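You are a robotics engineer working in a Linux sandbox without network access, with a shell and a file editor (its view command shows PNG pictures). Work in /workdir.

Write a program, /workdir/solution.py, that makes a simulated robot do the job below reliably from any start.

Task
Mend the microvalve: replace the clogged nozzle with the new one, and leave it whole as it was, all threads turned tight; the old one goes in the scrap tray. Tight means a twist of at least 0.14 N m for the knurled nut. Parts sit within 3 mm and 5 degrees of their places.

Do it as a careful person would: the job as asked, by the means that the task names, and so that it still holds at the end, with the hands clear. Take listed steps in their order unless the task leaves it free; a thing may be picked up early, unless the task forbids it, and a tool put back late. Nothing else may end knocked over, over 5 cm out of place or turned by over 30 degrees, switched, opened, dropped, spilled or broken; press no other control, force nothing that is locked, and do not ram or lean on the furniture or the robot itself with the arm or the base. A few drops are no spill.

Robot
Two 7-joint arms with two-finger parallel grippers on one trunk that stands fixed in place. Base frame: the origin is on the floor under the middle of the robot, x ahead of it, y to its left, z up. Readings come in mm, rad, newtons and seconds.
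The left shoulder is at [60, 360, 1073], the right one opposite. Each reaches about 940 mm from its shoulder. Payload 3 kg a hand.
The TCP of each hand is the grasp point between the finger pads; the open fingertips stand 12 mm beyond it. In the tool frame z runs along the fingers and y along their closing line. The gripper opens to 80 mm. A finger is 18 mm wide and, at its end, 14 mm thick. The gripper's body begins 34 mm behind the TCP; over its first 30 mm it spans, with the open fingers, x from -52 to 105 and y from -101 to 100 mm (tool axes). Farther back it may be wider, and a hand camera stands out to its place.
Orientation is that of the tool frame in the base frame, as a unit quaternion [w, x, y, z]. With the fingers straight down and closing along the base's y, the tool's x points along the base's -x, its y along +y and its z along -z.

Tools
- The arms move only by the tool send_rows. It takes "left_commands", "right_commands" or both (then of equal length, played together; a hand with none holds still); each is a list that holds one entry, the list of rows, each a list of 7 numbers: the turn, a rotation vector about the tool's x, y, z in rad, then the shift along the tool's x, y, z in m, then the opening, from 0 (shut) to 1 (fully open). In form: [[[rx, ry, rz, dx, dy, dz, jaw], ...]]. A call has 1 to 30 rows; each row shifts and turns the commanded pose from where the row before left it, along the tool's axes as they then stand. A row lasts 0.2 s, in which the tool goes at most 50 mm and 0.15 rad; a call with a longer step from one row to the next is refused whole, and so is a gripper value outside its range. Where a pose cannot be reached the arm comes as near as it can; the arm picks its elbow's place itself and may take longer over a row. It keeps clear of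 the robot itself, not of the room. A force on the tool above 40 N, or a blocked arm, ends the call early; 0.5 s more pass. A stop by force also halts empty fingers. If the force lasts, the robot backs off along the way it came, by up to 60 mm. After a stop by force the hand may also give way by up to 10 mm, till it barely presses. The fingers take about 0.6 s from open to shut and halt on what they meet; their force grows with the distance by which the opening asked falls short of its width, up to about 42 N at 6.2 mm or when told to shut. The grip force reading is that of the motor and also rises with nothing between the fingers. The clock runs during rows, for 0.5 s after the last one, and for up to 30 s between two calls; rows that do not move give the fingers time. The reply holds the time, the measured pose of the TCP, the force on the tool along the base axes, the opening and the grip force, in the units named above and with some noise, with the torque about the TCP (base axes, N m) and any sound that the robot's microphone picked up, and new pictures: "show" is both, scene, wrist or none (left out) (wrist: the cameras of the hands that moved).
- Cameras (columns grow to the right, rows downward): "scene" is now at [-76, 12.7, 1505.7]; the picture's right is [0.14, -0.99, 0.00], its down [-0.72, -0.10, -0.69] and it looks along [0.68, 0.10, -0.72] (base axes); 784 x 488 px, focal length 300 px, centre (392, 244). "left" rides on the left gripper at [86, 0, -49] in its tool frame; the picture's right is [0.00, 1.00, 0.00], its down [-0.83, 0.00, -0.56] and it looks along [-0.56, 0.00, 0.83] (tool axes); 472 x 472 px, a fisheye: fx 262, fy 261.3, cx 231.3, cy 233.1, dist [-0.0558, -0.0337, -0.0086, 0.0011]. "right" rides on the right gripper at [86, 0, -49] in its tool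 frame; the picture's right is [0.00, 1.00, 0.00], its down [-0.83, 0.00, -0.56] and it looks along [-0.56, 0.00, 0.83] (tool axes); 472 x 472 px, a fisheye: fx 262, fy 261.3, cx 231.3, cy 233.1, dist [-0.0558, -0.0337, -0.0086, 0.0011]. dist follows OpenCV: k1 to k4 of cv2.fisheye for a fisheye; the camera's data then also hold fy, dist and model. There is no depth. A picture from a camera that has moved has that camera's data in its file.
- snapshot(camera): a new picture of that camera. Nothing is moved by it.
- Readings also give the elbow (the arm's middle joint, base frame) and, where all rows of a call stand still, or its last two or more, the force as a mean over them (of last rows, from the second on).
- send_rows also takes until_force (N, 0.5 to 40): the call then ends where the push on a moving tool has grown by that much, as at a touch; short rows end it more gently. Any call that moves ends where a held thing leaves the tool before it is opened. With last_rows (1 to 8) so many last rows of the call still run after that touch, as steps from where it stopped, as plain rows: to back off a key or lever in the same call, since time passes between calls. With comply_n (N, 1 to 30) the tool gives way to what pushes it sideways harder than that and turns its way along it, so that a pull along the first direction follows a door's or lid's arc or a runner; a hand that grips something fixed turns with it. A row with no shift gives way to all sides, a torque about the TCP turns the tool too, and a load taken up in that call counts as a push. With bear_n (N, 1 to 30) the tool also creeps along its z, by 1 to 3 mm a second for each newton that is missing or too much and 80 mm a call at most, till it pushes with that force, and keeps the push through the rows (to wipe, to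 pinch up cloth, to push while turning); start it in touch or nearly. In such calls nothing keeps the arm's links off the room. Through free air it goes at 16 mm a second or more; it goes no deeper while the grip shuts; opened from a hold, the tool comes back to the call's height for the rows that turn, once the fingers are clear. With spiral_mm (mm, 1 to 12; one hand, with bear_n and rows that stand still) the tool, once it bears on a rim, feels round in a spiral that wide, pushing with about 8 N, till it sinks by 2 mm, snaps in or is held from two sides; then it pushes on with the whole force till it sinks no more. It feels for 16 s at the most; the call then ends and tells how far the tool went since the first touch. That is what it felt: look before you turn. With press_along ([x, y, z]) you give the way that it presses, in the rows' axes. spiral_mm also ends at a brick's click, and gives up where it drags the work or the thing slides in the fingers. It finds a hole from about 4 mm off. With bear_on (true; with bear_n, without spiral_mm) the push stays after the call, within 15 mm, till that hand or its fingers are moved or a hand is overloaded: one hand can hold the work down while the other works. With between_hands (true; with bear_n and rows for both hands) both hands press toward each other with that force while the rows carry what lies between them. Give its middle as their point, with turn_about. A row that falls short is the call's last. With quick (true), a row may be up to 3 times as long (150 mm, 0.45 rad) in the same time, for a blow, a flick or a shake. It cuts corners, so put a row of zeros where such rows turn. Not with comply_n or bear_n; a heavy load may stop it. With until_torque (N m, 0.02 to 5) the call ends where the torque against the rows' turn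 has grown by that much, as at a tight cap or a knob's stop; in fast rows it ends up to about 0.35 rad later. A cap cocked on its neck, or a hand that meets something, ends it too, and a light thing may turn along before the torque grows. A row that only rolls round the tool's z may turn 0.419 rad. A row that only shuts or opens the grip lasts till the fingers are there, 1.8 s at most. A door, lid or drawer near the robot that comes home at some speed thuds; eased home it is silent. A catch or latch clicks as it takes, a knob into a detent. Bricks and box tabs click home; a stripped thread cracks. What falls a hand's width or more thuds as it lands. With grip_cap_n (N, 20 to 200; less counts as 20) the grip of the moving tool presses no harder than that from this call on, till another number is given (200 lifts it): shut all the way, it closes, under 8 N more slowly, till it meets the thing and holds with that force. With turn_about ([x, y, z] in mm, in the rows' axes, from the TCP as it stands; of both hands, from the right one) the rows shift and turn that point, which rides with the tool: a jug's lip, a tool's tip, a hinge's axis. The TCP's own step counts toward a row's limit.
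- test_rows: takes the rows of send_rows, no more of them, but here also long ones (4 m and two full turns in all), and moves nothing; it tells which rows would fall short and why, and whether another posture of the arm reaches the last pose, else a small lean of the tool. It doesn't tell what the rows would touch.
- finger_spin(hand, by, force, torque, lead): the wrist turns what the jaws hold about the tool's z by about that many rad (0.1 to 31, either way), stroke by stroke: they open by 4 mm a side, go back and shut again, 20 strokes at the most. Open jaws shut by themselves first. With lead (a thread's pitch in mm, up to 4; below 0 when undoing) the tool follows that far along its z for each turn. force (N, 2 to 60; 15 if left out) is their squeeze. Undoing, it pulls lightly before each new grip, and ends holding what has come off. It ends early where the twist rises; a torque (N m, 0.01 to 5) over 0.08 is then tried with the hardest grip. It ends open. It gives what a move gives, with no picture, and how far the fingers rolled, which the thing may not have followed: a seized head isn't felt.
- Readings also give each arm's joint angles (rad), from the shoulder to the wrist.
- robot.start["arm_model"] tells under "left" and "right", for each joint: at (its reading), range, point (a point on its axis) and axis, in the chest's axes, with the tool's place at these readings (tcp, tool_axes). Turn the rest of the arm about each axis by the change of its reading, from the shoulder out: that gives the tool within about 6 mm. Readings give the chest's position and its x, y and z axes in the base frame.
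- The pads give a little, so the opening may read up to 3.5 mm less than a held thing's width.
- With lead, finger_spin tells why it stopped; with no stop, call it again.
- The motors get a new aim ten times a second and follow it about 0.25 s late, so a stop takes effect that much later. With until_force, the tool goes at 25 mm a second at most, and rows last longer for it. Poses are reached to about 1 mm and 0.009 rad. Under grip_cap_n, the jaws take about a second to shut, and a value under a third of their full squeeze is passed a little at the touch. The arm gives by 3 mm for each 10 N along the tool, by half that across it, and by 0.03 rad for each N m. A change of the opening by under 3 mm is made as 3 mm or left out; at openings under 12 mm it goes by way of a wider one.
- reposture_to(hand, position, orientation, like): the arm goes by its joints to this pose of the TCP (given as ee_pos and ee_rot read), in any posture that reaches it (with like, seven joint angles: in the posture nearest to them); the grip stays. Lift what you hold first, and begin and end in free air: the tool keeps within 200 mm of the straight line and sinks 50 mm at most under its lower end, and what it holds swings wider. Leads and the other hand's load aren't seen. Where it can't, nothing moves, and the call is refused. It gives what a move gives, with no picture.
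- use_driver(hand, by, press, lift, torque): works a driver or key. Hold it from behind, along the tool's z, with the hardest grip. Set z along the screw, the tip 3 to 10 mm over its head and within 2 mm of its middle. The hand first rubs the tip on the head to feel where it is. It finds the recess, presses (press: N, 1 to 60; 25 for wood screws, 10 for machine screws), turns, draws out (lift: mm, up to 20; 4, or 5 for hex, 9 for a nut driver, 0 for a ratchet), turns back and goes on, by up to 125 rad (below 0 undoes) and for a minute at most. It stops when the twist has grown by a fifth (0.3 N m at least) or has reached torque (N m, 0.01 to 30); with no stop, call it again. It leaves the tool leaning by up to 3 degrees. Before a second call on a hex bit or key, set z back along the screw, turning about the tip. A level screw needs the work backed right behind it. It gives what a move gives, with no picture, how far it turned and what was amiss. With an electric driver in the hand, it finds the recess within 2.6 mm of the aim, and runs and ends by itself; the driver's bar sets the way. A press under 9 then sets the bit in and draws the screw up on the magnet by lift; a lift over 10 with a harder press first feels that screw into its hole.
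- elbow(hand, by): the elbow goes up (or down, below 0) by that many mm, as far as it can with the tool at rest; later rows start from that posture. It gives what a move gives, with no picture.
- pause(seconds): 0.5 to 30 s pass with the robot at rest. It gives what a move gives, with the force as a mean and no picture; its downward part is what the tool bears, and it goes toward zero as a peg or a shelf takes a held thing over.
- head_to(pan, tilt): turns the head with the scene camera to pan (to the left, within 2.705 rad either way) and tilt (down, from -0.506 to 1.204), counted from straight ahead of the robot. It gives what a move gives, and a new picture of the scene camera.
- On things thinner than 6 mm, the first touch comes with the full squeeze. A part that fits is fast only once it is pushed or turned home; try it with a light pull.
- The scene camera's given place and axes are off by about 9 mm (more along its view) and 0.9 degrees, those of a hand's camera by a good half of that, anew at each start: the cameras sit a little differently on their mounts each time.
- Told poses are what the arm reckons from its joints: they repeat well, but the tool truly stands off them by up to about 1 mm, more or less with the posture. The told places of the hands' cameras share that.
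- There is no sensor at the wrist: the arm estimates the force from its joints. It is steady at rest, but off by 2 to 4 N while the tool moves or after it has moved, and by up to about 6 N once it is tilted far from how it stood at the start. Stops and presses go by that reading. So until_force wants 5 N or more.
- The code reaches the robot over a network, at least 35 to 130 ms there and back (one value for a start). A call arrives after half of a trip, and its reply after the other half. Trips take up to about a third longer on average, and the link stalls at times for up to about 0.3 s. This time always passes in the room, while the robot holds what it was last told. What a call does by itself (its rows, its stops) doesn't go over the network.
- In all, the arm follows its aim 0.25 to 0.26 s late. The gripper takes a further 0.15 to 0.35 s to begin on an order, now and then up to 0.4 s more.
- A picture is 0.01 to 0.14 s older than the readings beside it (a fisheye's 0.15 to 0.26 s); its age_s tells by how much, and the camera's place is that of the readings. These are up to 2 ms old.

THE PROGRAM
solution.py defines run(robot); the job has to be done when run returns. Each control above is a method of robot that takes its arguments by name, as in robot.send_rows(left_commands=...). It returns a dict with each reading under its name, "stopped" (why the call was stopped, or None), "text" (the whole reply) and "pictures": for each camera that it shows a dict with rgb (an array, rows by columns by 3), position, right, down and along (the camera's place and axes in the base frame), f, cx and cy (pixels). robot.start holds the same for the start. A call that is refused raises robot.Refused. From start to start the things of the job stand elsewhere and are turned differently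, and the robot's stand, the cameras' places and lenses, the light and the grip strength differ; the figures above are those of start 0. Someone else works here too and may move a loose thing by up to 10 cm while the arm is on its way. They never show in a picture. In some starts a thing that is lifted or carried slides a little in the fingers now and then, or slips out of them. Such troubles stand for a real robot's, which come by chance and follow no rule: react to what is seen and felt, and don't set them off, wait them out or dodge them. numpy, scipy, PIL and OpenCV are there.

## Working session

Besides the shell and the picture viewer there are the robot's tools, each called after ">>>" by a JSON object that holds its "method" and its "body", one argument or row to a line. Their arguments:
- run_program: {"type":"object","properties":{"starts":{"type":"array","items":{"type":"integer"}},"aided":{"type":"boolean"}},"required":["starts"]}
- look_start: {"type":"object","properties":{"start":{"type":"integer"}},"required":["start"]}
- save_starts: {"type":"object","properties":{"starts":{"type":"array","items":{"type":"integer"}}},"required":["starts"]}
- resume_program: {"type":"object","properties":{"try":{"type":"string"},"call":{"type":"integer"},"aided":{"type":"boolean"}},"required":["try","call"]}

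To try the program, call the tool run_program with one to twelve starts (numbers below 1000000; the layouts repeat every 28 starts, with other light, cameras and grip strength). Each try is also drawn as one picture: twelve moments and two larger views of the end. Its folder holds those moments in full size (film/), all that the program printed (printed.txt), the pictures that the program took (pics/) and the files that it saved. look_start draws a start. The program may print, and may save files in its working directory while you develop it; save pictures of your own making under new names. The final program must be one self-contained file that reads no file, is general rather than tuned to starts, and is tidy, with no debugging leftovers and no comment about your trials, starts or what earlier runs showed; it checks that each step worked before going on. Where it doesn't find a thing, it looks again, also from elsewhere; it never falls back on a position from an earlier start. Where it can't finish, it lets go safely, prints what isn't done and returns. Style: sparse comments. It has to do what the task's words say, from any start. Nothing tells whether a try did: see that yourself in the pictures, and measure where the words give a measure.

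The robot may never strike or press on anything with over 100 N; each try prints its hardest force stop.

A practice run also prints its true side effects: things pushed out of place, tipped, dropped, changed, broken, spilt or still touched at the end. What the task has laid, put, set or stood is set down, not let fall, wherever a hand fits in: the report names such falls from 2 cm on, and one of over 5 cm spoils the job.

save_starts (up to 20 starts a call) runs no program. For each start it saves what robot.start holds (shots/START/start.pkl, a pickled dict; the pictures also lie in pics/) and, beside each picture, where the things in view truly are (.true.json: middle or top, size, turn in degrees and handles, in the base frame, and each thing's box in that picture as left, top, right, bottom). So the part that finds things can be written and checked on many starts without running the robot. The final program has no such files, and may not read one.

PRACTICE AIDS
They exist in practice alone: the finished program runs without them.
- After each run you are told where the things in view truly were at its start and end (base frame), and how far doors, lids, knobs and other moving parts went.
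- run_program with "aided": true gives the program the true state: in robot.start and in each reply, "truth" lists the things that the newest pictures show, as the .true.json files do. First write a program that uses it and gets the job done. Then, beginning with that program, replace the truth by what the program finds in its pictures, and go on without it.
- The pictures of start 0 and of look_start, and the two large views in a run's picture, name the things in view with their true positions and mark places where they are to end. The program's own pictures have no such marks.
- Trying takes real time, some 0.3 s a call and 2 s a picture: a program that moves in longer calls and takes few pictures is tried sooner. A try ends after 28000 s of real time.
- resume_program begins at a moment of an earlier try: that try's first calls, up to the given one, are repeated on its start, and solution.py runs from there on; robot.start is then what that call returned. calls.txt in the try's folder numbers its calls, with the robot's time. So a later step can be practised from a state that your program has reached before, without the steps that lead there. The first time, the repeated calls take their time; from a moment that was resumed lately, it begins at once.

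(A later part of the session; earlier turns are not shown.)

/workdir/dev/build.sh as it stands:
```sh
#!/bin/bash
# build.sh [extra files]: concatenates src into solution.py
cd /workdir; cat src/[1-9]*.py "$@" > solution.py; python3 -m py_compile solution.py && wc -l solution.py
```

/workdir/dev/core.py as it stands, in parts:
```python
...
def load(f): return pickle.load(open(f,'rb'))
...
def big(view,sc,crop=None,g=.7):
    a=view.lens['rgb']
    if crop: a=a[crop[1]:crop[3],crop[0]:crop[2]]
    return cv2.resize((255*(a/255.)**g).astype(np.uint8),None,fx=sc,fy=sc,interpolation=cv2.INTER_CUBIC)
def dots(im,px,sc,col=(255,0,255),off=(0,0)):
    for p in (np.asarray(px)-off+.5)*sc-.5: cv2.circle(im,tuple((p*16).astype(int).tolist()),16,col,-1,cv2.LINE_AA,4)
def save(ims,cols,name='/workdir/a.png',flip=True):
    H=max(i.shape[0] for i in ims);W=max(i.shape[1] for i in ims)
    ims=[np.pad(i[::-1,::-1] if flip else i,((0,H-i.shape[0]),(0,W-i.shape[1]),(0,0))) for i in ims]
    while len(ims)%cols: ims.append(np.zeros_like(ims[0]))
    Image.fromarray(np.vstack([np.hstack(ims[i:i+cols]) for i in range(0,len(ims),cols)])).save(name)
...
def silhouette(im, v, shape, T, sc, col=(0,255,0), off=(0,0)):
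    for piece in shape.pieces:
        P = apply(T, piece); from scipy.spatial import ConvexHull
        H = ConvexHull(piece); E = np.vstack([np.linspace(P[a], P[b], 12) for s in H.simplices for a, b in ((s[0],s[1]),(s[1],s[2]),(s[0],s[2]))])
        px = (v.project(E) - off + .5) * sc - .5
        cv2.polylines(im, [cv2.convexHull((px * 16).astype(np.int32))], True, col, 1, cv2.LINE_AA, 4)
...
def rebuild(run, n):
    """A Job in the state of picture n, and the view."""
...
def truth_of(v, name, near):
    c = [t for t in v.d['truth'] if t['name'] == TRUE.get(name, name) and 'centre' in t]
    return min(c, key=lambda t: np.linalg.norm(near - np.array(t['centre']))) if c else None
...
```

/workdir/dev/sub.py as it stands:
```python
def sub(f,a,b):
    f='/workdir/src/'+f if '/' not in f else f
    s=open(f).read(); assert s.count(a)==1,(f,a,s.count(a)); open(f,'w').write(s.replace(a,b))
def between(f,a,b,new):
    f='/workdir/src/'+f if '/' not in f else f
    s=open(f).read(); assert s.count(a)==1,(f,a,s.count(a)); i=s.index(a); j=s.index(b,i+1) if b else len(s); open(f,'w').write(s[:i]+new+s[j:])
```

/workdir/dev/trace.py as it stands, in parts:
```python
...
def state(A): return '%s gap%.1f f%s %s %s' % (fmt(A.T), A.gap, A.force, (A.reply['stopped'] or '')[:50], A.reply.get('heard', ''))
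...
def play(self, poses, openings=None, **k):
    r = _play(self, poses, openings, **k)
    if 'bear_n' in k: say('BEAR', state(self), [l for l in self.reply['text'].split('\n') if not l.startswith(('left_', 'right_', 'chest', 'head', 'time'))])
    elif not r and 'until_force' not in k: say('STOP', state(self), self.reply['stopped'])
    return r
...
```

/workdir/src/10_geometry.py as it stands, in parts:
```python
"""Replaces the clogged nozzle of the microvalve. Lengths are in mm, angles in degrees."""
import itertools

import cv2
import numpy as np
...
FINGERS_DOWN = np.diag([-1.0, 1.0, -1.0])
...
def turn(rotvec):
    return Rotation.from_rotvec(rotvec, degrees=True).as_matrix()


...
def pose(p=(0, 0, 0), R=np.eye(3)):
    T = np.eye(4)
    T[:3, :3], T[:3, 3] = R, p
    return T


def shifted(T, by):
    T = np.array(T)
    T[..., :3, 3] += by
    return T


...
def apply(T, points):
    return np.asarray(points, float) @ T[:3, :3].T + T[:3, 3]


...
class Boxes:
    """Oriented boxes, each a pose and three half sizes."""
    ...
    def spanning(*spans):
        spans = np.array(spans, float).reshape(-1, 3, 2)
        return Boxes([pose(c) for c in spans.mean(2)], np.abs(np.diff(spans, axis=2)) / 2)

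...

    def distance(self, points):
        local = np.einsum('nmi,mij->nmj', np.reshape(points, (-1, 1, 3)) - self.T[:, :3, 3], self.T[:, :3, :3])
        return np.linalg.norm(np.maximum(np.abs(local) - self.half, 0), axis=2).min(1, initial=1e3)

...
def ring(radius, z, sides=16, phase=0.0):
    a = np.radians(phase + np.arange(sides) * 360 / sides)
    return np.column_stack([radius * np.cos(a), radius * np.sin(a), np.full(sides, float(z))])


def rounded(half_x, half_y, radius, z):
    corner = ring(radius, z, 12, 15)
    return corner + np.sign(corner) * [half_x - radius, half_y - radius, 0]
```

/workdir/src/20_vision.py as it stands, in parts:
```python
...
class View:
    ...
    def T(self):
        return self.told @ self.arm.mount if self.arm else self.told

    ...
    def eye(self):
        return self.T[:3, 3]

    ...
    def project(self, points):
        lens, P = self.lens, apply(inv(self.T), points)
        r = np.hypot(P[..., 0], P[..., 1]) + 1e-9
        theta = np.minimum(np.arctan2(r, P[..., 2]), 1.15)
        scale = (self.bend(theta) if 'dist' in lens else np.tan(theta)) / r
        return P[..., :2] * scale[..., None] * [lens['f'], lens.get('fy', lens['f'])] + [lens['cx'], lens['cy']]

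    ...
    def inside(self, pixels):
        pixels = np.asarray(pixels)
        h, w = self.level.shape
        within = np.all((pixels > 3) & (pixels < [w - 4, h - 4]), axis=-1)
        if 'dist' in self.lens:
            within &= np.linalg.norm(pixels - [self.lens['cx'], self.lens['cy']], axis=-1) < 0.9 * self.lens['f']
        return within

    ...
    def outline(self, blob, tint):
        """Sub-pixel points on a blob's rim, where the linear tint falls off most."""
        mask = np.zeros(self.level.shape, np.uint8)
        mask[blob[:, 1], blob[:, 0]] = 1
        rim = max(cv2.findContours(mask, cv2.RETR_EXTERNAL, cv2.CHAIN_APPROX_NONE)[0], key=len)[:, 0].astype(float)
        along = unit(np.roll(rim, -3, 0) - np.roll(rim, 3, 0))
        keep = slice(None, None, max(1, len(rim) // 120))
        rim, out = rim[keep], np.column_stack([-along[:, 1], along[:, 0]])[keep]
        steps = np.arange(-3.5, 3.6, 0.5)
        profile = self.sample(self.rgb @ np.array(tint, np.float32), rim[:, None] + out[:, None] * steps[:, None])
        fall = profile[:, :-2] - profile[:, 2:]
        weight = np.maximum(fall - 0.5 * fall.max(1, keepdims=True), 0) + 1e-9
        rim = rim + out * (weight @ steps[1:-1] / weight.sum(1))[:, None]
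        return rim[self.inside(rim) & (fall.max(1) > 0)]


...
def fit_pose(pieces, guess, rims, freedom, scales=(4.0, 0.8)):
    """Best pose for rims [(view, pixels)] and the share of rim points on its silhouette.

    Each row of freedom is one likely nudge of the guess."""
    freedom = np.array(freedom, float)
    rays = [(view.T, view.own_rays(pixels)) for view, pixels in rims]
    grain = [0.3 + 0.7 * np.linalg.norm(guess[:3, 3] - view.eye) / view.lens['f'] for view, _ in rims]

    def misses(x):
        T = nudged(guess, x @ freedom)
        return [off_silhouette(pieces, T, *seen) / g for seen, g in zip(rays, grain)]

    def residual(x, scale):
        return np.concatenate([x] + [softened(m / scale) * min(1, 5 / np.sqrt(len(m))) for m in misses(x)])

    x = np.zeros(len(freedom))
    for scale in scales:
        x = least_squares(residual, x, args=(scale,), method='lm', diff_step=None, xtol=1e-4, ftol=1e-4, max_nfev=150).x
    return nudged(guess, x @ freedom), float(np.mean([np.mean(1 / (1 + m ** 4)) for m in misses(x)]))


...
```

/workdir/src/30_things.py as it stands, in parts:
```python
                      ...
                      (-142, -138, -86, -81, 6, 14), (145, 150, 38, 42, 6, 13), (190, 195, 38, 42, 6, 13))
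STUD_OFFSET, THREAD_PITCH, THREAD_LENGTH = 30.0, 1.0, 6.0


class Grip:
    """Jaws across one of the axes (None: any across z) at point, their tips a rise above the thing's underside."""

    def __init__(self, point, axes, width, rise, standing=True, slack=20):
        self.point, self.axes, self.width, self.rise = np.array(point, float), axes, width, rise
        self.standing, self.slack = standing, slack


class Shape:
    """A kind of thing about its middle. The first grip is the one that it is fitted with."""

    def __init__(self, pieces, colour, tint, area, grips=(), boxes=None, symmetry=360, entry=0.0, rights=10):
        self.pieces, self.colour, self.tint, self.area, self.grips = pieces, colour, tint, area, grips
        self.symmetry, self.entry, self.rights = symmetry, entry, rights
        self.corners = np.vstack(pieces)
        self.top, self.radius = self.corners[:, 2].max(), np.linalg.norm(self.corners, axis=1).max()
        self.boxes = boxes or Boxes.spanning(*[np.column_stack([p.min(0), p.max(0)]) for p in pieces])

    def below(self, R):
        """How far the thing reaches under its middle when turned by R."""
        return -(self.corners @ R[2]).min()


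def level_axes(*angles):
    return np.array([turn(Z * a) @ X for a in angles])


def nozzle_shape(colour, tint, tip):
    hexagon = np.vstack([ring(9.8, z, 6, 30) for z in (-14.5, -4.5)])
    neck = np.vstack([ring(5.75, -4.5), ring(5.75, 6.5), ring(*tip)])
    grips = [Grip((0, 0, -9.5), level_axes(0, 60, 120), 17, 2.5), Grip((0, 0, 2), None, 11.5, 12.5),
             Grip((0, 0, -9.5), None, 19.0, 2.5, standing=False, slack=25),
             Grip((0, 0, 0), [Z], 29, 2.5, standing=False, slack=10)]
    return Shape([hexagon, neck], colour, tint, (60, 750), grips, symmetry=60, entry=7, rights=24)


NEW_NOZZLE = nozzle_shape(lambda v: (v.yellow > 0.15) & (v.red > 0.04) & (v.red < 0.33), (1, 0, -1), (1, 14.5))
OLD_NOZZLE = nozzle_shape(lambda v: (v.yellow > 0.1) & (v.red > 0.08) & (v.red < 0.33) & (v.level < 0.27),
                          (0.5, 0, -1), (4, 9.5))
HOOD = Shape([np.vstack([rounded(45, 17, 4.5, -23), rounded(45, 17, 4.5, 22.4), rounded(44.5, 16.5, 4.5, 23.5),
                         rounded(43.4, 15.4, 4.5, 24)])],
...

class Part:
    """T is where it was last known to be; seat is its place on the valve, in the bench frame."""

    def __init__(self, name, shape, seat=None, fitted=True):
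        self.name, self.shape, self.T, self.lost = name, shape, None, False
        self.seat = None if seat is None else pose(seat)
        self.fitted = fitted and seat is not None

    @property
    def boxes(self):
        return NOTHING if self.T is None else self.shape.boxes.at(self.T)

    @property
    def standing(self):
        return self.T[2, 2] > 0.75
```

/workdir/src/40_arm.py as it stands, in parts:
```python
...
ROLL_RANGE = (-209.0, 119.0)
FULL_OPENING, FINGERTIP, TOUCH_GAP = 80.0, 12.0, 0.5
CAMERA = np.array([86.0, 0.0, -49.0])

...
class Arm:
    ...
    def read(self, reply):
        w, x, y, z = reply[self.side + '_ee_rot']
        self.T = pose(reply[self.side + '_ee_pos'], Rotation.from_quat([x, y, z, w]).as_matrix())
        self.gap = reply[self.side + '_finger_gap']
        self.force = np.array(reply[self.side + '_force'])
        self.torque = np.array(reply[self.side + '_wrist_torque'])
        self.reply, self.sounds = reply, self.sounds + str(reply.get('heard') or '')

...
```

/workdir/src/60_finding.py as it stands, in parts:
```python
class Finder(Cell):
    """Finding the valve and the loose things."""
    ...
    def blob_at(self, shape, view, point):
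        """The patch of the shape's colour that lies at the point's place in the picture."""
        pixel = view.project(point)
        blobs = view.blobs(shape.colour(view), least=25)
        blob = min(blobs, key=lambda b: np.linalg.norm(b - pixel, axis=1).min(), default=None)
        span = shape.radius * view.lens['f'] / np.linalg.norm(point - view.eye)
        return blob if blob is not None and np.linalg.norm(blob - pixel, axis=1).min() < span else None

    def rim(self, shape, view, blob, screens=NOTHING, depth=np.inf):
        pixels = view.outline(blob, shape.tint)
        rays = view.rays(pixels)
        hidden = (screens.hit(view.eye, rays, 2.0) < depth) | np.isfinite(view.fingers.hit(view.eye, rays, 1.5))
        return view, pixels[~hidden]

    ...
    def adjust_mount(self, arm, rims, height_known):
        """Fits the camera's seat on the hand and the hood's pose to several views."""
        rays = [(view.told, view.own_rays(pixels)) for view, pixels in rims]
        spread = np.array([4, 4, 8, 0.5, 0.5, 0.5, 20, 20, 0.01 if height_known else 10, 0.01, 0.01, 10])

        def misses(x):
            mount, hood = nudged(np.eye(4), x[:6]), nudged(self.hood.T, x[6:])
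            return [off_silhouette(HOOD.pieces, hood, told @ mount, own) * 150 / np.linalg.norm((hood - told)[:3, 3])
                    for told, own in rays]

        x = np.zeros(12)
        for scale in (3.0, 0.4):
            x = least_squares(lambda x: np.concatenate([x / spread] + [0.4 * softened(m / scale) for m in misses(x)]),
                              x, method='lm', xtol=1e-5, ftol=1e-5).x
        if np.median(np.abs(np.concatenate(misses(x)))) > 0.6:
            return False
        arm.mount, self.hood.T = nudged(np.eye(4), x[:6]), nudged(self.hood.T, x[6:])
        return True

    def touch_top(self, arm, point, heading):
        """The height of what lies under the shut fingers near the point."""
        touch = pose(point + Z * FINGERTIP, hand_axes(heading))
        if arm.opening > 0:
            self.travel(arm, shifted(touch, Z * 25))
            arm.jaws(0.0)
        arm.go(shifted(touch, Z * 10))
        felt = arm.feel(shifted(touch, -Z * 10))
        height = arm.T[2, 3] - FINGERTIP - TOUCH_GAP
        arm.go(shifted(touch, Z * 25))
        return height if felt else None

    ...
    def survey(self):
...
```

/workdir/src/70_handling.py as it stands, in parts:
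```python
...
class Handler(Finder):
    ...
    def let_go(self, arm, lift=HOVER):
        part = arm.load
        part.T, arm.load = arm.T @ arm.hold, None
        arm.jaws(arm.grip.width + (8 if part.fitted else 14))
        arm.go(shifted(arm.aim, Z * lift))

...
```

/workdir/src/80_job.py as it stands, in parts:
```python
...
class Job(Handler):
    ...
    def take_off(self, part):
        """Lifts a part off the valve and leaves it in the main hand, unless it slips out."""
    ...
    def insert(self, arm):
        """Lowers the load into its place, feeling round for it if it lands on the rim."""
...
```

```bash
cd /workdir && python3 - <<'E'
import pickle,glob,re,collections
o=pickle.load(open(sorted(glob.glob('runs/*/reach.pkl'))[-1],'rb'))
kinds=collections.OrderedDict()
for r in o:
    k=re.sub(r'[-\d.]+','#',r[5])[:110]; kinds.setdefault(k,r[5])
for i,(k,v) in enumerate(kinds.items()): print(chr(97+i),v[:330].replace('\n',' | '))
K=list(kinds); tab=collections.defaultdict(dict)
for r in o: tab[(r[2],r[3])][(r[0],r[1])]=chr(97+K.index(re.sub(r'[-\d.]+','#',r[5])[:110])) if 'every row' not in r[5] else '.'
for hp,t in tab.items(): print('%-12s'%str(hp),'  '.join(''.join(t.get((x,y),' ') for x in (260,320,380,440,560,700)) for y in (-500,-360,-200,-50,100)))
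E
```

```text
a right hand would fall short: row 3 (row 3: joint 2, 4 at its end (1 is at the shoulder); short by 198.0 mm and 0.0 rad; another posture of the arm reaches the last pose)
b right hand would fall short: row 2, 3 (row 2: joint 2, 4 at its end (1 is at the shoulder); short by 59.0 mm and 0.192 rad; no clear posture reaches the last pose from here; it does with the tool turned by [-0.157, 0.192, -0.087] rad about the base axes)
c every row is in reach
d right hand would fall short: row 4, 5, 6, 7 (row 4: joint 2, 4 at its end (1 is at the shoulder); short by 19.0 mm and 0.314 rad; no clear posture reaches the last pose from here; it does with the tool turned by [0.157, -0.087, 0.192] rad about the base axes)
e right hand would fall short: row 4, 5 (row 4: the arm would meet the robot's body; short by 35.0 mm and 0.384 rad; another posture of the arm reaches the last pose)
f right hand would fall short: row 4, 5, 6, 7, 8, 9 (row 4: joint 2, 4 at its end (1 is at the shoulder); short by 16.0 mm and 0.367 rad; no clear posture reaches the last pose from here; it does with the tool turned by [0.297, 0.262, 0.349] rad about the base axes)
g right hand would fall short: row 4, 5, 6, 7 (row 4: the arm would meet the robot's body; short by 5.0 mm and 0.105 rad; no clear posture reaches the last pose from here; it does with the tool turned by [0.157, -0.087, 0.192] rad about the base axes)
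h right hand would fall short: row 5 (row 5: the arm would meet the robot's body; short by 224.0 mm and 0.0 rad; another posture of the arm reaches the last pose)
i right hand would fall short: row 3, 4, 5, 6, 7 (row 3: joint 2, 4 at its end (1 is at the shoulder); short by 7.0 mm and 0.122 rad; no clear posture reaches the last pose from here; it does with the tool turned by [0.157, -0.087, 0.489] rad about the base axes)
j right hand would fall short: row 5, 6, 7 (row 5: joint 2, 4 at its end (1 is at the shoulder); short by 10.0 mm and 0.175 rad; no clear posture reaches the last pose from here; it does with the tool turned by [0.157, -0.087, 0.192] rad about the base axes)
k right hand would fall short: row 2, 3 (row 2: the arm would meet the robot's body; short by 14.0 mm and 0.0 rad; no clear posture reaches the last pose from here; it does with the tool turned by [-0.192, 0.192, 0.0] rad about the base axes)
l right hand would fall short: row 5, 6, 7 (row 5: the arm would meet the robot's body; short by 20.0 mm and 0.367 rad; another posture of the arm reaches the last pose)
m right hand would fall short: row 4 (row 4: the arm would meet the robot's body; short by 12.0 mm and 0.0 rad; no clear posture reaches the last pose from here; it does with the tool turned by [-0.157, 0.192, -0.087] rad about the base axes)
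n right hand would fall short: row 6, 7 (row 6: the arm would meet the other arm; short by 24.0 mm and 0.122 rad; another posture of the arm reaches the last pose)
(0, 0)       a.....  k.....  a.....  ......  ......
(90, 0)      a.....  k.....  ......  ......  ......
(-90, 0)     a.....  k.....     ...                
(0, 30)      bb....  bbb...  bb....  m.....  m.....
(0, -45)     .....   .....   .....   .....   ....  
(150, 30)    ......  ......  ......  ......  ..... 
(150, -45)   dgj...  ddl...  g.....  ......  ......
(90, -45)    eh....  h.....  ......  .....   ....  
(-90, -45)   ......  ......  e.....  ......   .....
(0, -70)     .....   .....   .....   ....    ....  
(150, -70)   fig...  iigg..  id....  ......  n.....
```

```bash
cd /workdir && for s in 0 3 7 8; do grep -B2 -A3 "HEARD snap" runs/021_start$s/trace.txt | cut -c1-140; done; grep -E "touch_top|adjust" runs/021_start14/trace.txt | cut -c1-150| head -5; cat > dev/x5.py <<'E'

def run(robot):
    J = Job(robot); J.survey(); J.take_off(J.hood); A = J.main
    print(J.insert(A), state(A)); s = A.aim
    for d in np.arange(3, 16, 1.5):
        ok = A.play([shifted(s, -Z * d)] * 3); print(d, state(A))
        if not ok or 'snap' in A.sounds: break
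    A.play([s] * 2); J.let_go(A)
E
dev/build.sh dev/trace.py dev/x5.py
```

```text
  834     feel <[ 1.6  0.  89.4] h-0 p-0> 6 -> True <[  1.4   0.1 118.8] h-0 p-0> gap33.7 f[-0.2 -0.9 -1.7] stopped in row 6 (left hand): th
  836     feel <[ 1.4  0.1 89.4] h-0 p-0> 9 -> True <[ 1.7  0.7 93.4] h-0 p0> gap33.7 f[ 0.9 -0.2 -0.6] stopped in row 8 (left hand): the fo
  838   HEARD snap
  849   feel <[ -0.   0. 108.] h-0 p-0> -> True <[  0.3   0.6 118.9] h0 p-0> gap0.0 f[-0.7 -1.4  0. ] stopped in row 5 (left hand): the forc
  850   touch_top L [ -0.   0. 106.] -44.8 -> 826.2 
  850  > clear_hands
  759    > insert L
  767     feel <[ 1.9  0.3 89.6] h0 p-0> 6 -> True <[ 2.4  0.4 93.8] h-0 p-0> gap33.7 f[-1.3 -1.5 -0.3] stopped in row 13 (left hand): the f
  769   HEARD snap
  779   feel <[ -0.   0. 108.] h0 p-0> -> True <[ -0.4   0.1 118.7] h-0 p-0> gap0.0 f[ 0.5 -0.3 -0.7] stopped in row 5 (left hand): the forc
  781   touch_top L [ -0.   0. 106.] -44.8 -> 826.3 
  781  > clear_hands
  864    > insert R
  871     feel <[ 0.3 -0.4 91.3] h180 p2> 6 -> True <[ 0.1  0.2 94.9] h180 p2> gap33.7 f[-1.1  0.4  0.8] stopped in row 12 (right hand): the
  875   HEARD snap
  886   feel <[ -0.   0. 108.] h-180 p-0> -> True <[  0.4   0.3 118.4] h-180 p-0> gap0.0 f[0.5 0.  1. ] stopped in row 5 (right hand): the f
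  887   touch_top R [  0.   0. 106.] 134.8 -> 825.6 
  887  > clear_hands
  832    > insert L
  837     feel <[ 1.9 -0.1 88.5] h0 p-0> 6 -> True <[ 2.4  0.3 92.9] h-0 p0> gap33.8 f[-0.1 -1.2  0.1] stopped in row 13 (left hand): the fo
  840   HEARD snap
  850   feel <[  0.  -0. 108.] h-0 p-0> -> True <[ -0.4  -0.1 119.1] h0 p0> gap0.0 f[-0.4 -0.4  0.2] stopped in row 5 (left hand): the force
  852   touch_top L [  0.   0. 106.] -90.0 -> 826.4 
  852  > clear_hands
   39   adjust_mount -> True mount [ 0.9 -0.6 -4.3] [0.07, 0.31, -0.12] hood [694.3 114.8 800.6] err[-0.7 -0.2 -1.4] dyaw-0 truetilt0
   51   touch_top L [  0.   0. 106.] -45.0 -> 825.9 
   53   adjust_mount -> True mount [ 1.1 -0.1 -5.3] [-0.03, 0.25, -0.07] hood [694.5 114.9 801.9] err[-0.5 -0.1 -0.1] dyaw-0 truetilt0
  615   touch_top L [27.6  3.5 99. ] -45.1 -> 818.5 
  777   touch_top L [-30.3   0.9  99. ] -45.1 -> 818.8 
1542 solution.py
```

>>> {"method": "run_program", "body": {
  "starts": [14,3],
  "aided": true
}}

```text
start 14: the program ran to its end; ended at 80 s after 43 calls; force stops 0; side effects: none; picture: runs/023_start14/film.png
truly, at the start (base frame, mm): nozzle middle [599.0, 233.0, 740.0], turned -77.0 degrees; nozzle hood middle [695.0, 115.0, 802.0], turned -45.0 degrees; scrap top [657.0, -78.0, 724.0], turned -53.0 degrees; scrap tray middle [657.0, -78.0, 731.0], turned -53.0 degrees; leaflet middle [803.0, 335.0, 853.0], turned -53.0 degrees
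truly, at the end (base frame, mm): nozzle middle [599.0, 233.0, 740.0], turned -77.0 degrees; nozzle hood middle [695.0, 115.0, 802.0], turned -45.0 degrees; scrap top [657.0, -78.0, 724.0], turned -53.0 degrees; scrap tray middle [657.0, -78.0, 731.0], turned -53.0 degrees; leaflet middle [803.0, 335.0, 853.0], turned -53.0 degrees
True <[ 0.3  0.5 93.3] h-0 p-0> gap33.8 f[-1.7 -0.1  2. ] stopped in row 13 (left hand): the force on the to 
3.0 <[ 0.4  0.5 93.2] h-0 p-0> gap33.8 f[-3.4  0.7  7.3]  
4.5 <[ 0.5  0.6 93.2] h-0 p-0> gap33.8 f[-5.4  1.5 11.4]  
6.0 <[ 0.6  0.5 93.2] h-0 p-0> gap33.8 f[-6.3  1.9 13.3]  
7.5 <[ 0.7  0.6 93.1] h-0 p-0> gap33.8 f[-7.2  2.4 15.3]  
9.0 <[ 0.7  0.8 93.1] h-0 p0> gap33.8 f[-8.1  1.5 18.7]  
10.5 <[ 0.8  0.8 93. ] h-0 p-0> gap33.8 f[-9.8  3.5 21. ]  
12.0 <[ 0.8  0.9 92.9] h-0 p-0> gap33.8 f[-10.5   2.3  24.2]  
13.5 <[ 0.   0.3 92. ] h-0 p0> gap33.8 f[-16.4   6.1  26.5]  snap

start 3: the program ran to its end; ended at 73 s after 40 calls; force stops 0; side effects: none; picture: runs/023_start3/film.png
truly, at the start (base frame, mm): nozzle middle [812.0, 137.0, 734.0], turned -149.0 degrees; nozzle hood middle [660.0, 151.0, 802.0], turned -45.0 degrees; scrap top [644.0, -12.0, 724.0], turned 12.0 degrees; scrap tray middle [644.0, -12.0, 731.0], turned 12.0 degrees; leaflet middle [800.0, 370.0, 853.0], turned -55.0 degrees
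truly, at the end (base frame, mm): nozzle middle [812.0, 137.0, 734.0], turned -149.0 degrees; nozzle hood middle [660.0, 151.0, 802.0], turned -45.0 degrees; scrap top [644.0, -12.0, 724.0], turned 12.0 degrees; scrap tray middle [644.0, -12.0, 731.0], turned 12.0 degrees; leaflet middle [800.0, 370.0, 853.0], turned -55.0 degrees
True <[ 0.1  0.3 92.7] h-0 p0> gap33.7 f[-0.7  0.2 -1.9] stopped in row 13 (left hand): the force on the to 
3.0 <[ 0.2  0.3 92.6] h-0 p0> gap33.7 f[-2.5  1.1  4.2]  
4.5 <[ 0.1  0.3 92.6] h-0 p0> gap33.7 f[-1.2  0.5  5.5]  
6.0 <[ 0.2  0.3 92.5] h-0 p0> gap33.7 f[-2.   0.9  9.5]  
7.5 <[ 0.2  0.4 92.5] h-0 p0> gap33.7 f[-3.   1.6 11.6]  
9.0 <[-0.3  0.3 91.4] h-0 p0> gap33.7 f[-4.9  2.1 17.2]  snap
```

```bash
cd /workdir && sed -n '/^  4[5-9][0-9]/,/^  61[0-9]/p' runs/021_start14/trace.txt | grep -E "stroke|feel" | cut -c1-100 | tail -27 | awk 'NR%2==1'; grep -h touch_top runs/021_*/trace.txt | grep " 99" | cut -c9-70
```

```text
  459    feel <[28.1  0.2 97.1] h0 p-0> 6 -> True <[ 28.3   0.6 112.1] h0 p0> gap19.9 f[-2.   0.2  0
  466   stroke -> True <[ 29.1   1.5 106.2] h-52 p0> gap20.7 f[ 3.3 -0.5  0.8] tz-0.08
  475   stroke -> True <[ 28.7   2.4 105.9] h-52 p-0> gap20.1 f[ 1.1 -0.9 -1.1] tz-0.08
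  485   stroke -> True <[ 28.8   1.8 105. ] h-52 p-0> gap19.9 f[ 4.7 -3.9  0.7] tz0.00
  496   stroke -> True <[ 29.1   1.4 104.9] h-52 p0> gap20.6 f[ 3.5 -4.5  0.4] tz-0.01
  506   stroke -> True <[ 28.2   2.7 104.4] h-52 p-0> gap20.2 f[ 3.7 -1.6 -0.9] tz0.01
  516   stroke -> True <[ 29.    1.8 103.7] h-52 p0> gap20.6 f[ 3.2 -4.7  2.1] tz0.07
  527   stroke -> True <[ 29.1   1.7 103.4] h-52 p-0> gap19.9 f[ 2.4 -1.4  1.3] tz0.02
  537   stroke -> True <[ 28.8   2.  102.2] h-52 p-0> gap20.7 f[ 3.6 -3.   0.8] tz-0.07
  548   stroke -> True <[ 28.9   1.8 102.1] h-52 p0> gap19.9 f[ 1.7 -1.1  0. ] tz-0.06
  558   stroke -> True <[ 28.9   1.9 100.9] h-52 p0> gap20.2 f[ 5.3 -5.2  0.1] tz-0.06
  569   stroke -> True <[ 28.    3.  100.8] h-52 p-0> gap20.1 f[ 3.  -0.6 -1. ] tz-0.01
  614   feel <[ 27.6   3.5 101. ] h0 p-0> -> True <[ 27.5   3.5 111.1] h-0 p-0> gap0.0 f[-2.   0.1  
touch_top L [30.6  0.6 99. ] -44.8 -> 819.0 
touch_top L [-29.7   1.3  99. ] -44.8 -> 818.9 
touch_top L [28.3  2.7 99. ] -44.6 -> 819.0 
touch_top L [-29.2   0.3  99. ] -44.6 -> 819.0 
touch_top L [27.8  2.3 99. ] -45.0 -> 818.6 
touch_top L [-30.2  -0.1  99. ] -45.0 -> 818.8 
touch_top L [-30.2  -0.1  99. ] -45.0 -> 818.8 
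touch_top L [27.6  3.5 99. ] -45.1 -> 818.5 
touch_top L [-30.3   0.9  99. ] -45.1 -> 818.8 
touch_top L [28.7  2.4 99. ] -44.8 -> 818.9 
touch_top L [-31.6   3.   99. ] -44.8 -> 819.2 
touch_top R [31.  -0.8 99. ] 134.8 -> 818.4 
touch_top R [-30.3   0.4  99. ] 134.8 -> 818.6 
touch_top L [29.1  2.1 99. ] -90.0 -> 819.0 
touch_top L [-29.8   0.5  99. ] -90.0 -> 819.1 
```

```bash
cd /workdir && cp -r src src_v1 && python3 - <<'E'
exec(open('/workdir/dev/sub.py').read())
# ---- geometry
sub('10_geometry.py','import itertools\n','import itertools\nfrom collections import namedtuple\n')
sub('10_geometry.py','''    def distance(self, points):''','''    def corners(self):
        signs = np.array(list(itertools.product((-1, 1), repeat=3)))
        return np.vstack([apply(T, signs * half) for T, half in zip(self.T, self.half)])

    def distance(self, points):''')
sub('10_geometry.py','''def rounded(''','''def lattice(xs, ys, zs):
    return np.array(list(itertools.product(xs, ys, zs)), float)


def rounded(''')
# ---- vision
sub('20_vision.py','''        """Sub-pixel points on a blob's rim, where the linear tint falls off most."""''','''        """Sub-pixel points on a blob's rim, where the linear tint falls off sharply."""''')
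sub('20_vision.py','''        return rim[self.inside(rim) & (fall.max(1) > 0)]''','''        return rim[self.inside(rim) & (fall.max(1) > max(0, 0.4 * np.percentile(fall.max(1), 70)))]''')
sub('20_vision.py','grain = [0.3 + 0.7','grain = [0.4 + 0.7')
sub('20_vision.py',"method='lm', diff_step=None, xtol","method='lm', xtol")
# ---- things
between('30_things.py','class Grip:','class Part:','''class Grip:
    """Jaws across one of the axes (None: any across z), with the pads on the points and off the avoided ones."""

    def __init__(self, axes, width, points, slack, avoid=np.zeros((0, 3)), spread=2.0):
        self.axes, self.width, self.points, self.slack = axes, width, points, slack
        self.avoid, self.spread = avoid, spread


class Shape:
    """A kind of thing about its middle.

    Each of its rests is the side that is up, the lean from which it settles there, and the regrips needed to stand it up.
    It is fitted with the first grip, the fingertips a rise above its underside, and goes in from entry above its seat.
    """

    def __init__(self, pieces, colour=None, tint=None, area=None, grips=(), rests=((Z, 0, 0),), boxes=None,
                 rise=0.0, flats=0, symmetry=360, entry=0.0):
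        self.pieces, self.colour, self.tint, self.area = pieces, colour, tint, area
        self.grips, self.rests, self.symmetry, self.entry = grips, rests, symmetry, entry
        self.corners = np.vstack(pieces)
        self.top, self.radius = self.corners[:, 2].max(), np.linalg.norm(self.corners, axis=1).max()
        self.boxes = boxes or Boxes.spanning(*[np.column_stack([p.min(0), p.max(0)]) for p in pieces])
        self.hold = pose(Z * (rise + FINGERTIP - self.below(np.eye(3))), FINGERS_DOWN @ turn(Z * flats))

    def below(self, R):
        """How far the thing reaches under its middle when turned by R."""
        return -(self.corners @ R[2]).min()


def shank(low, high):
    return lattice([0], [0], np.arange(low, high + 0.1, 2))


def lying(steps):
    return [(up, 17, steps) for up in ring(1, 0, 12)]


def nozzle_shape(colour, tint, steps):
    hexagon = np.vstack([ring(9.8, z, 6, 30) for z in (-14.5, -4.5)])
    neck = np.vstack([ring(5.75, -4.5), ring(5.75, 6.5), ring(1, 14.5)])
    grips = [Grip(None, 17, shank(-13.5, -5.5), 35, spread=4.5),
             Grip(None, 11.5, shank(-3, 5), 20, avoid=np.vstack([ring(9.8, z) for z in (-14.5, -9.5, -4.5)])),
             Grip([Z], 29, np.zeros((3, 3)), 10)]
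    return Shape([hexagon, neck], colour, tint, (60, 750), grips, [(Z, 22, 0)] + lying(steps),
                 rise=2.5, flats=30, symmetry=60, entry=7)


NEW_NOZZLE = nozzle_shape(lambda v: (v.yellow > 0.15) & (v.red > 0.04) & (v.red < 0.33), (1, 0, -1), 1)
OLD_NOZZLE = nozzle_shape(lambda v: (v.yellow > 0.1) & (v.red > 0.13) & (v.red < 0.36) & (v.level < 0.27), (-1, -1, 0), 0)
HOOD = Shape([np.vstack([rounded(45, 17, 4.5, -23), rounded(45, 17, 4.5, 22.4), rounded(44.5, 16.5, 4.5, 23.5),
                         rounded(43.4, 15.4, 4.5, 24)])],
             lambda v: (v.yellow < -0.13) & (v.red < -0.08), (-1, 0, 1), (900, 9000),
             [Grip([Y], 34, lattice(range(-36, 37, 8), [0], range(-18, 19, 6)), 6),
              Grip([Z], 47.5, np.vstack([lattice((-43, 43), range(-12, 13, 4), [0]),
                                         lattice(range(-40, 41, 5), (-16, 16), [0])]), 6)],
             [(Z, 15, 0), (X, 11, 1), (Y, 20, 2), (-X, 11, 1), (-Y, 20, 2), (-Z, 15, 2)], rise=22, entry=41)
PLATE = Shape([np.vstack([rounded(39.5, 12, 1, z) for z in (-4.5, 4.5)])], lambda v: v.red > 0.3, (1, -1, 0), (400, 2800),
              [Grip([Y], 24, lattice(range(-36, 37, 4), [0], (-2, 0, 2)), 6),
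               Grip([Z], 9, lattice(range(-36, 37, 6), range(-9, 10, 6), [0]), 6)],
              [(Z, 25, 0), (X, 4, 1), (Y, 10, 2), (-X, 4, 1), (-Y, 10, 2), (-Z, 25, 0)], rise=2, entry=21)
NUT = Shape([np.vstack([ring(10.25, -3), ring(10.25, 7)]), np.vstack([ring(6, -7), ring(6, -3)])],
            grips=[Grip(None, 20.5, shank(-2, 6), 25)], rests=[(Z, 20, 0), *lying(1), (-Z, 20, 2)],
            rise=3.5, symmetry=15, entry=12)
TRAY = Shape([np.vstack([rounded(55, 45, 5, 11), rounded(54, 44, 5, -9)])],
             lambda v: (v.yellow > 0.3) & (v.red < 0.2), (0.5, 0.5, -1), (4000, 20000),
             boxes=Boxes.spanning((-55, 55, -45, 45, -11, -7), (-55, -52, -45, 45, -7, 11), (52, 55, -45, 45, -7, 11),
                                  (-55, 55, -45, -42, -7, 11), (-55, 55, 42, 45, -7, 11)))


''')
sub('30_things.py','STUD_OFFSET, THREAD_PITCH, THREAD_LENGTH = 30.0, 1.0, 6.0\n','STUD_OFFSET, THREAD_PITCH, THREAD_LENGTH = 30.0, 1.0, 6.0\nFULL_OPENING, FINGERTIP = 80.0, 12.0\n')
sub('30_things.py','''
    @property
    def standing(self):
        return self.T[2, 2] > 0.75
''','''
    @property
    def middle(self):
        return self.T[:3, 3]
''')
sub('40_arm.py','FULL_OPENING, FINGERTIP, TOUCH_GAP = 80.0, 12.0, 0.5\n','')
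sub('60_finding.py','arm.T[2, 3] - FINGERTIP - TOUCH_GAP','arm.T[2, 3] - FINGERTIP - 0.5')
E
cat > dev/a5.py <<'E'
exec(open('/workdir/dev/core.py').read())
ims=[]; F=Finder.__new__(Finder)
for run,n,name,r in [('021_start7',34,'hood',200),('021_start11',51,'hood',200),('021_start11',50,'hood',130),('021_start8',15,'tray',150),('021_start0',14,'old',45),('021_start8',19,'old',45),('021_start11',22,'new',60),('021_start11',4,'hood',110)]:
    J,A,v=rebuild(run,n); d=v.d; p=getattr(J,name)
    t=truth_of(v,p.name,d['tool'][:3,3]); T=pose(t['centre'],turn(Z*t['yaw'])); c=np.clip(v.project(T[:3,3]).astype(int),r,472-r)
    crop=(c[0]-r,c[1]-r,c[0]+r,c[1]+r); sc=360/(2*r)
    im=big(v,sc,crop); 
    silhouette(im,v,p.shape,T,sc,off=crop[:2])
    b=J.blob_at(p.shape,v,T[:3,3])
    if b is not None: dots(im,J.rim(p.shape,v,b)[1],sc,off=crop[:2])
    ims.append(im)
save(ims,4)
E
python3 dev/a5.py
```

```text
(no output)
```

View /workdir/a.png

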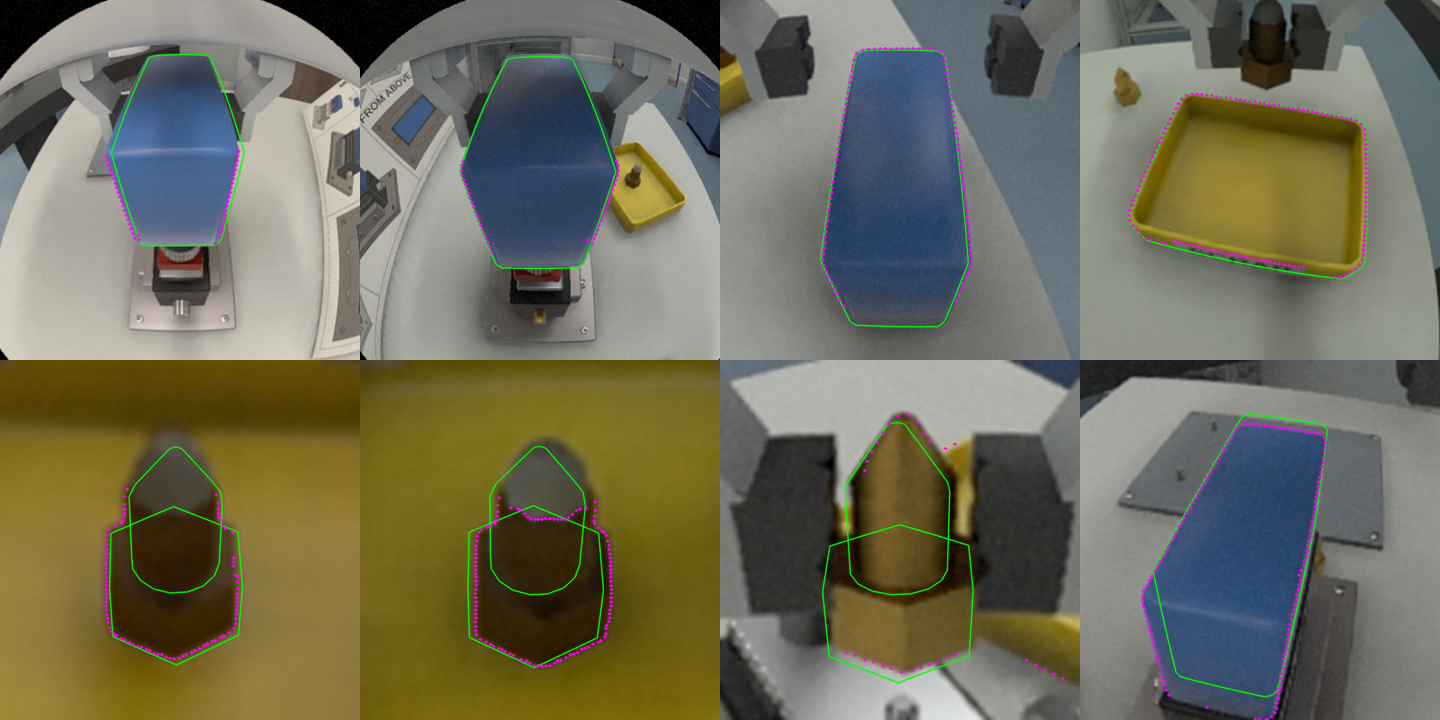

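```bash
cd /workdir && ls && wc -l src/* src_v1/* && cat src/10_geometry.py
```

```text
__pycache__
a.png
b.png
dev
ov0.png
ov1.png
pics
runs
shots
solution.py
src
src_v1
start0
t.py
tab.py
   151 src/10_geometry.py
   167 src/20_vision.py
   104 src/30_things.py
   134 src/40_arm.py
   103 src/50_cell.py
   342 src/60_finding.py
   233 src/70_handling.py
   245 src/80_job.py
   142 src_v1/10_geometry.py
   167 src_v1/20_vision.py
    87 src_v1/30_things.py
   135 src_v1/40_arm.py
   103 src_v1/50_cell.py
   342 src_v1/60_finding.py
   233 src_v1/70_handling.py
   245 src_v1/80_job.py
  2933 total
"""Replaces the clogged nozzle of the microvalve. Lengths are in mm, angles in degrees."""
import itertools
from collections import namedtuple

import cv2
import numpy as np
from scipy.ndimage import map_coordinates
from scipy.optimize import least_squares
from scipy.spatial.transform import Rotation

X, Y, Z = np.eye(3)
FINGERS_DOWN = np.diag([-1.0, 1.0, -1.0])


class Trouble(Exception):
    """A step that cannot be finished."""


# ---------------------------------------------------------------- geometry

def unit(v):
    return v / (np.linalg.norm(v, axis=-1, keepdims=True) + 1e-12)


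def wrap(angle, period=360):
    return (angle + period / 2) % period - period / 2


def bearing(v):
    return np.degrees(np.arctan2(v[..., 1], v[..., 0]))


def angle_between(a, b):
    return np.degrees(np.arccos(np.clip(np.sum(unit(a) * unit(b), -1), -1, 1)))


def turn(rotvec):
    return Rotation.from_rotvec(rotvec, degrees=True).as_matrix()


def swing(a, b):
    """The least rotation that takes direction a to direction b."""
    axis = np.cross(a, b)
    if np.linalg.norm(axis) < 1e-9:
        axis = np.cross(a, X if abs(a[0]) < 0.5 else Y)
    return turn(unit(axis) * angle_between(a, b))


def pose(p=(0, 0, 0), R=np.eye(3)):
    T = np.eye(4)
    T[:3, :3], T[:3, 3] = R, p
    return T


def shifted(T, by):
    T = np.array(T)
    T[..., :3, 3] += by
    return T


def nudged(T, x):
    """T shifted by x[:3] and turned about its own origin by x[3:]."""
    return pose(T[:3, 3] + x[:3], turn(x[3:6]) @ T[:3, :3])


def apply(T, points):
    return np.asarray(points, float) @ T[:3, :3].T + T[:3, 3]


inv = np.linalg.inv


def hand_axes(heading, pitch=0.0):
    """Tool axes with the camera facing heading and the fingers leaning that way by pitch."""
    return turn(Z * heading) @ turn(-Y * pitch) @ FINGERS_DOWN


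class Boxes:
    """Oriented boxes, each a pose and three half sizes."""

    def __init__(self, poses, halves):
        self.T, self.half = np.reshape(poses, (-1, 4, 4)), np.reshape(halves, (-1, 3))

    @staticmethod
    def spanning(*spans):
        spans = np.array(spans, float).reshape(-1, 3, 2)
        return Boxes([pose(c) for c in spans.mean(2)], np.abs(np.diff(spans, axis=2)) / 2)

    def at(self, T):
        return Boxes(T @ self.T, self.half)

    def __add__(self, other):
        return Boxes(np.concatenate([self.T, other.T]), np.concatenate([self.half, other.half]))

    def corners(self):
        signs = np.array(list(itertools.product((-1, 1), repeat=3)))
        return np.vstack([apply(T, signs * half) for T, half in zip(self.T, self.half)])

    def distance(self, points):
        local = np.einsum('nmi,mij->nmj', np.reshape(points, (-1, 1, 3)) - self.T[:, :3, 3], self.T[:, :3, :3])
        return np.linalg.norm(np.maximum(np.abs(local) - self.half, 0), axis=2).min(1, initial=1e3)

    def hit(self, origin, rays, grow=0.0):
        """Distance along each ray to the first box."""
        depth = np.full(len(rays), np.inf)
        for T, half in zip(self.T, self.half + grow):
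            start, step = (origin - T[:3, 3]) @ T[:3, :3], rays @ T[:3, :3] + 1e-12
            a, b = (-half - start) / step, (half - start) / step
            near, far = np.minimum(a, b).max(1), np.maximum(a, b).min(1)
            depth = np.where((near < far) & (far > 0), np.minimum(depth, near), depth)
        return depth

    def clearance(self, poses, others, enough=30.0):
        """Least gap (by separating axes) to the others, with these boxes carried to each of the poses."""
        poses = np.reshape(poses, (-1, 4, 4))
        mine = poses[:, None] @ self.T
        offset = mine[:, :, None, :3, 3] - others.T[:, :3, 3]
        outside = np.abs(np.einsum('nabi,bij->nabj', offset, others.T[:, :3, :3], optimize=True)) - others.half
        n, a, b = np.nonzero(outside.max(3) - np.linalg.norm(self.half, axis=1)[:, None] < enough)
        axes, ha, hb = mine[n, a, :3, :3], self.half[a], others.half[b]
        R = axes.transpose(0, 2, 1) @ others.T[b, :3, :3]
        t, size = np.einsum('ki,kij->kj', offset[n, a, b], axes), np.abs(R)
        gap = np.maximum((np.abs(t) - ha - np.einsum('kij,kj->ki', size, hb)).max(1),
                         (outside[n, a, b] - np.einsum('kij,ki->kj', size, ha)).max(1))
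        for i, j in itertools.product(range(3), repeat=2):
            i1, i2, j1, j2 = (i + 1) % 3, (i + 2) % 3, (j + 1) % 3, (j + 2) % 3
            apart = (np.abs(t[:, i2] * R[:, i1, j] - t[:, i1] * R[:, i2, j])
                     - ha[:, i1] * size[:, i2, j] - ha[:, i2] * size[:, i1, j]
                     - hb[:, j1] * size[:, i, j2] - hb[:, j2] * size[:, i, j1])
            length = np.hypot(R[:, i1, j], R[:, i2, j])
            gap = np.where(length > 0.02, np.maximum(gap, apart / (length + 1e-9)), gap)
        least = np.full(len(poses), enough)
        np.minimum.at(least, n, gap)
        return least


NOTHING = Boxes([], [])


def ring(radius, z, sides=16, phase=0.0):
    a = np.radians(phase + np.arange(sides) * 360 / sides)
    return np.column_stack([radius * np.cos(a), radius * np.sin(a), np.full(sides, float(z))])


def lattice(xs, ys, zs):
    return np.array(list(itertools.product(xs, ys, zs)), float)


def rounded(half_x, half_y, radius, z):
    corner = ring(radius, z, 12, 15)
    return corner + np.sign(corner) * [half_x - radius, half_y - radius, 0]
```

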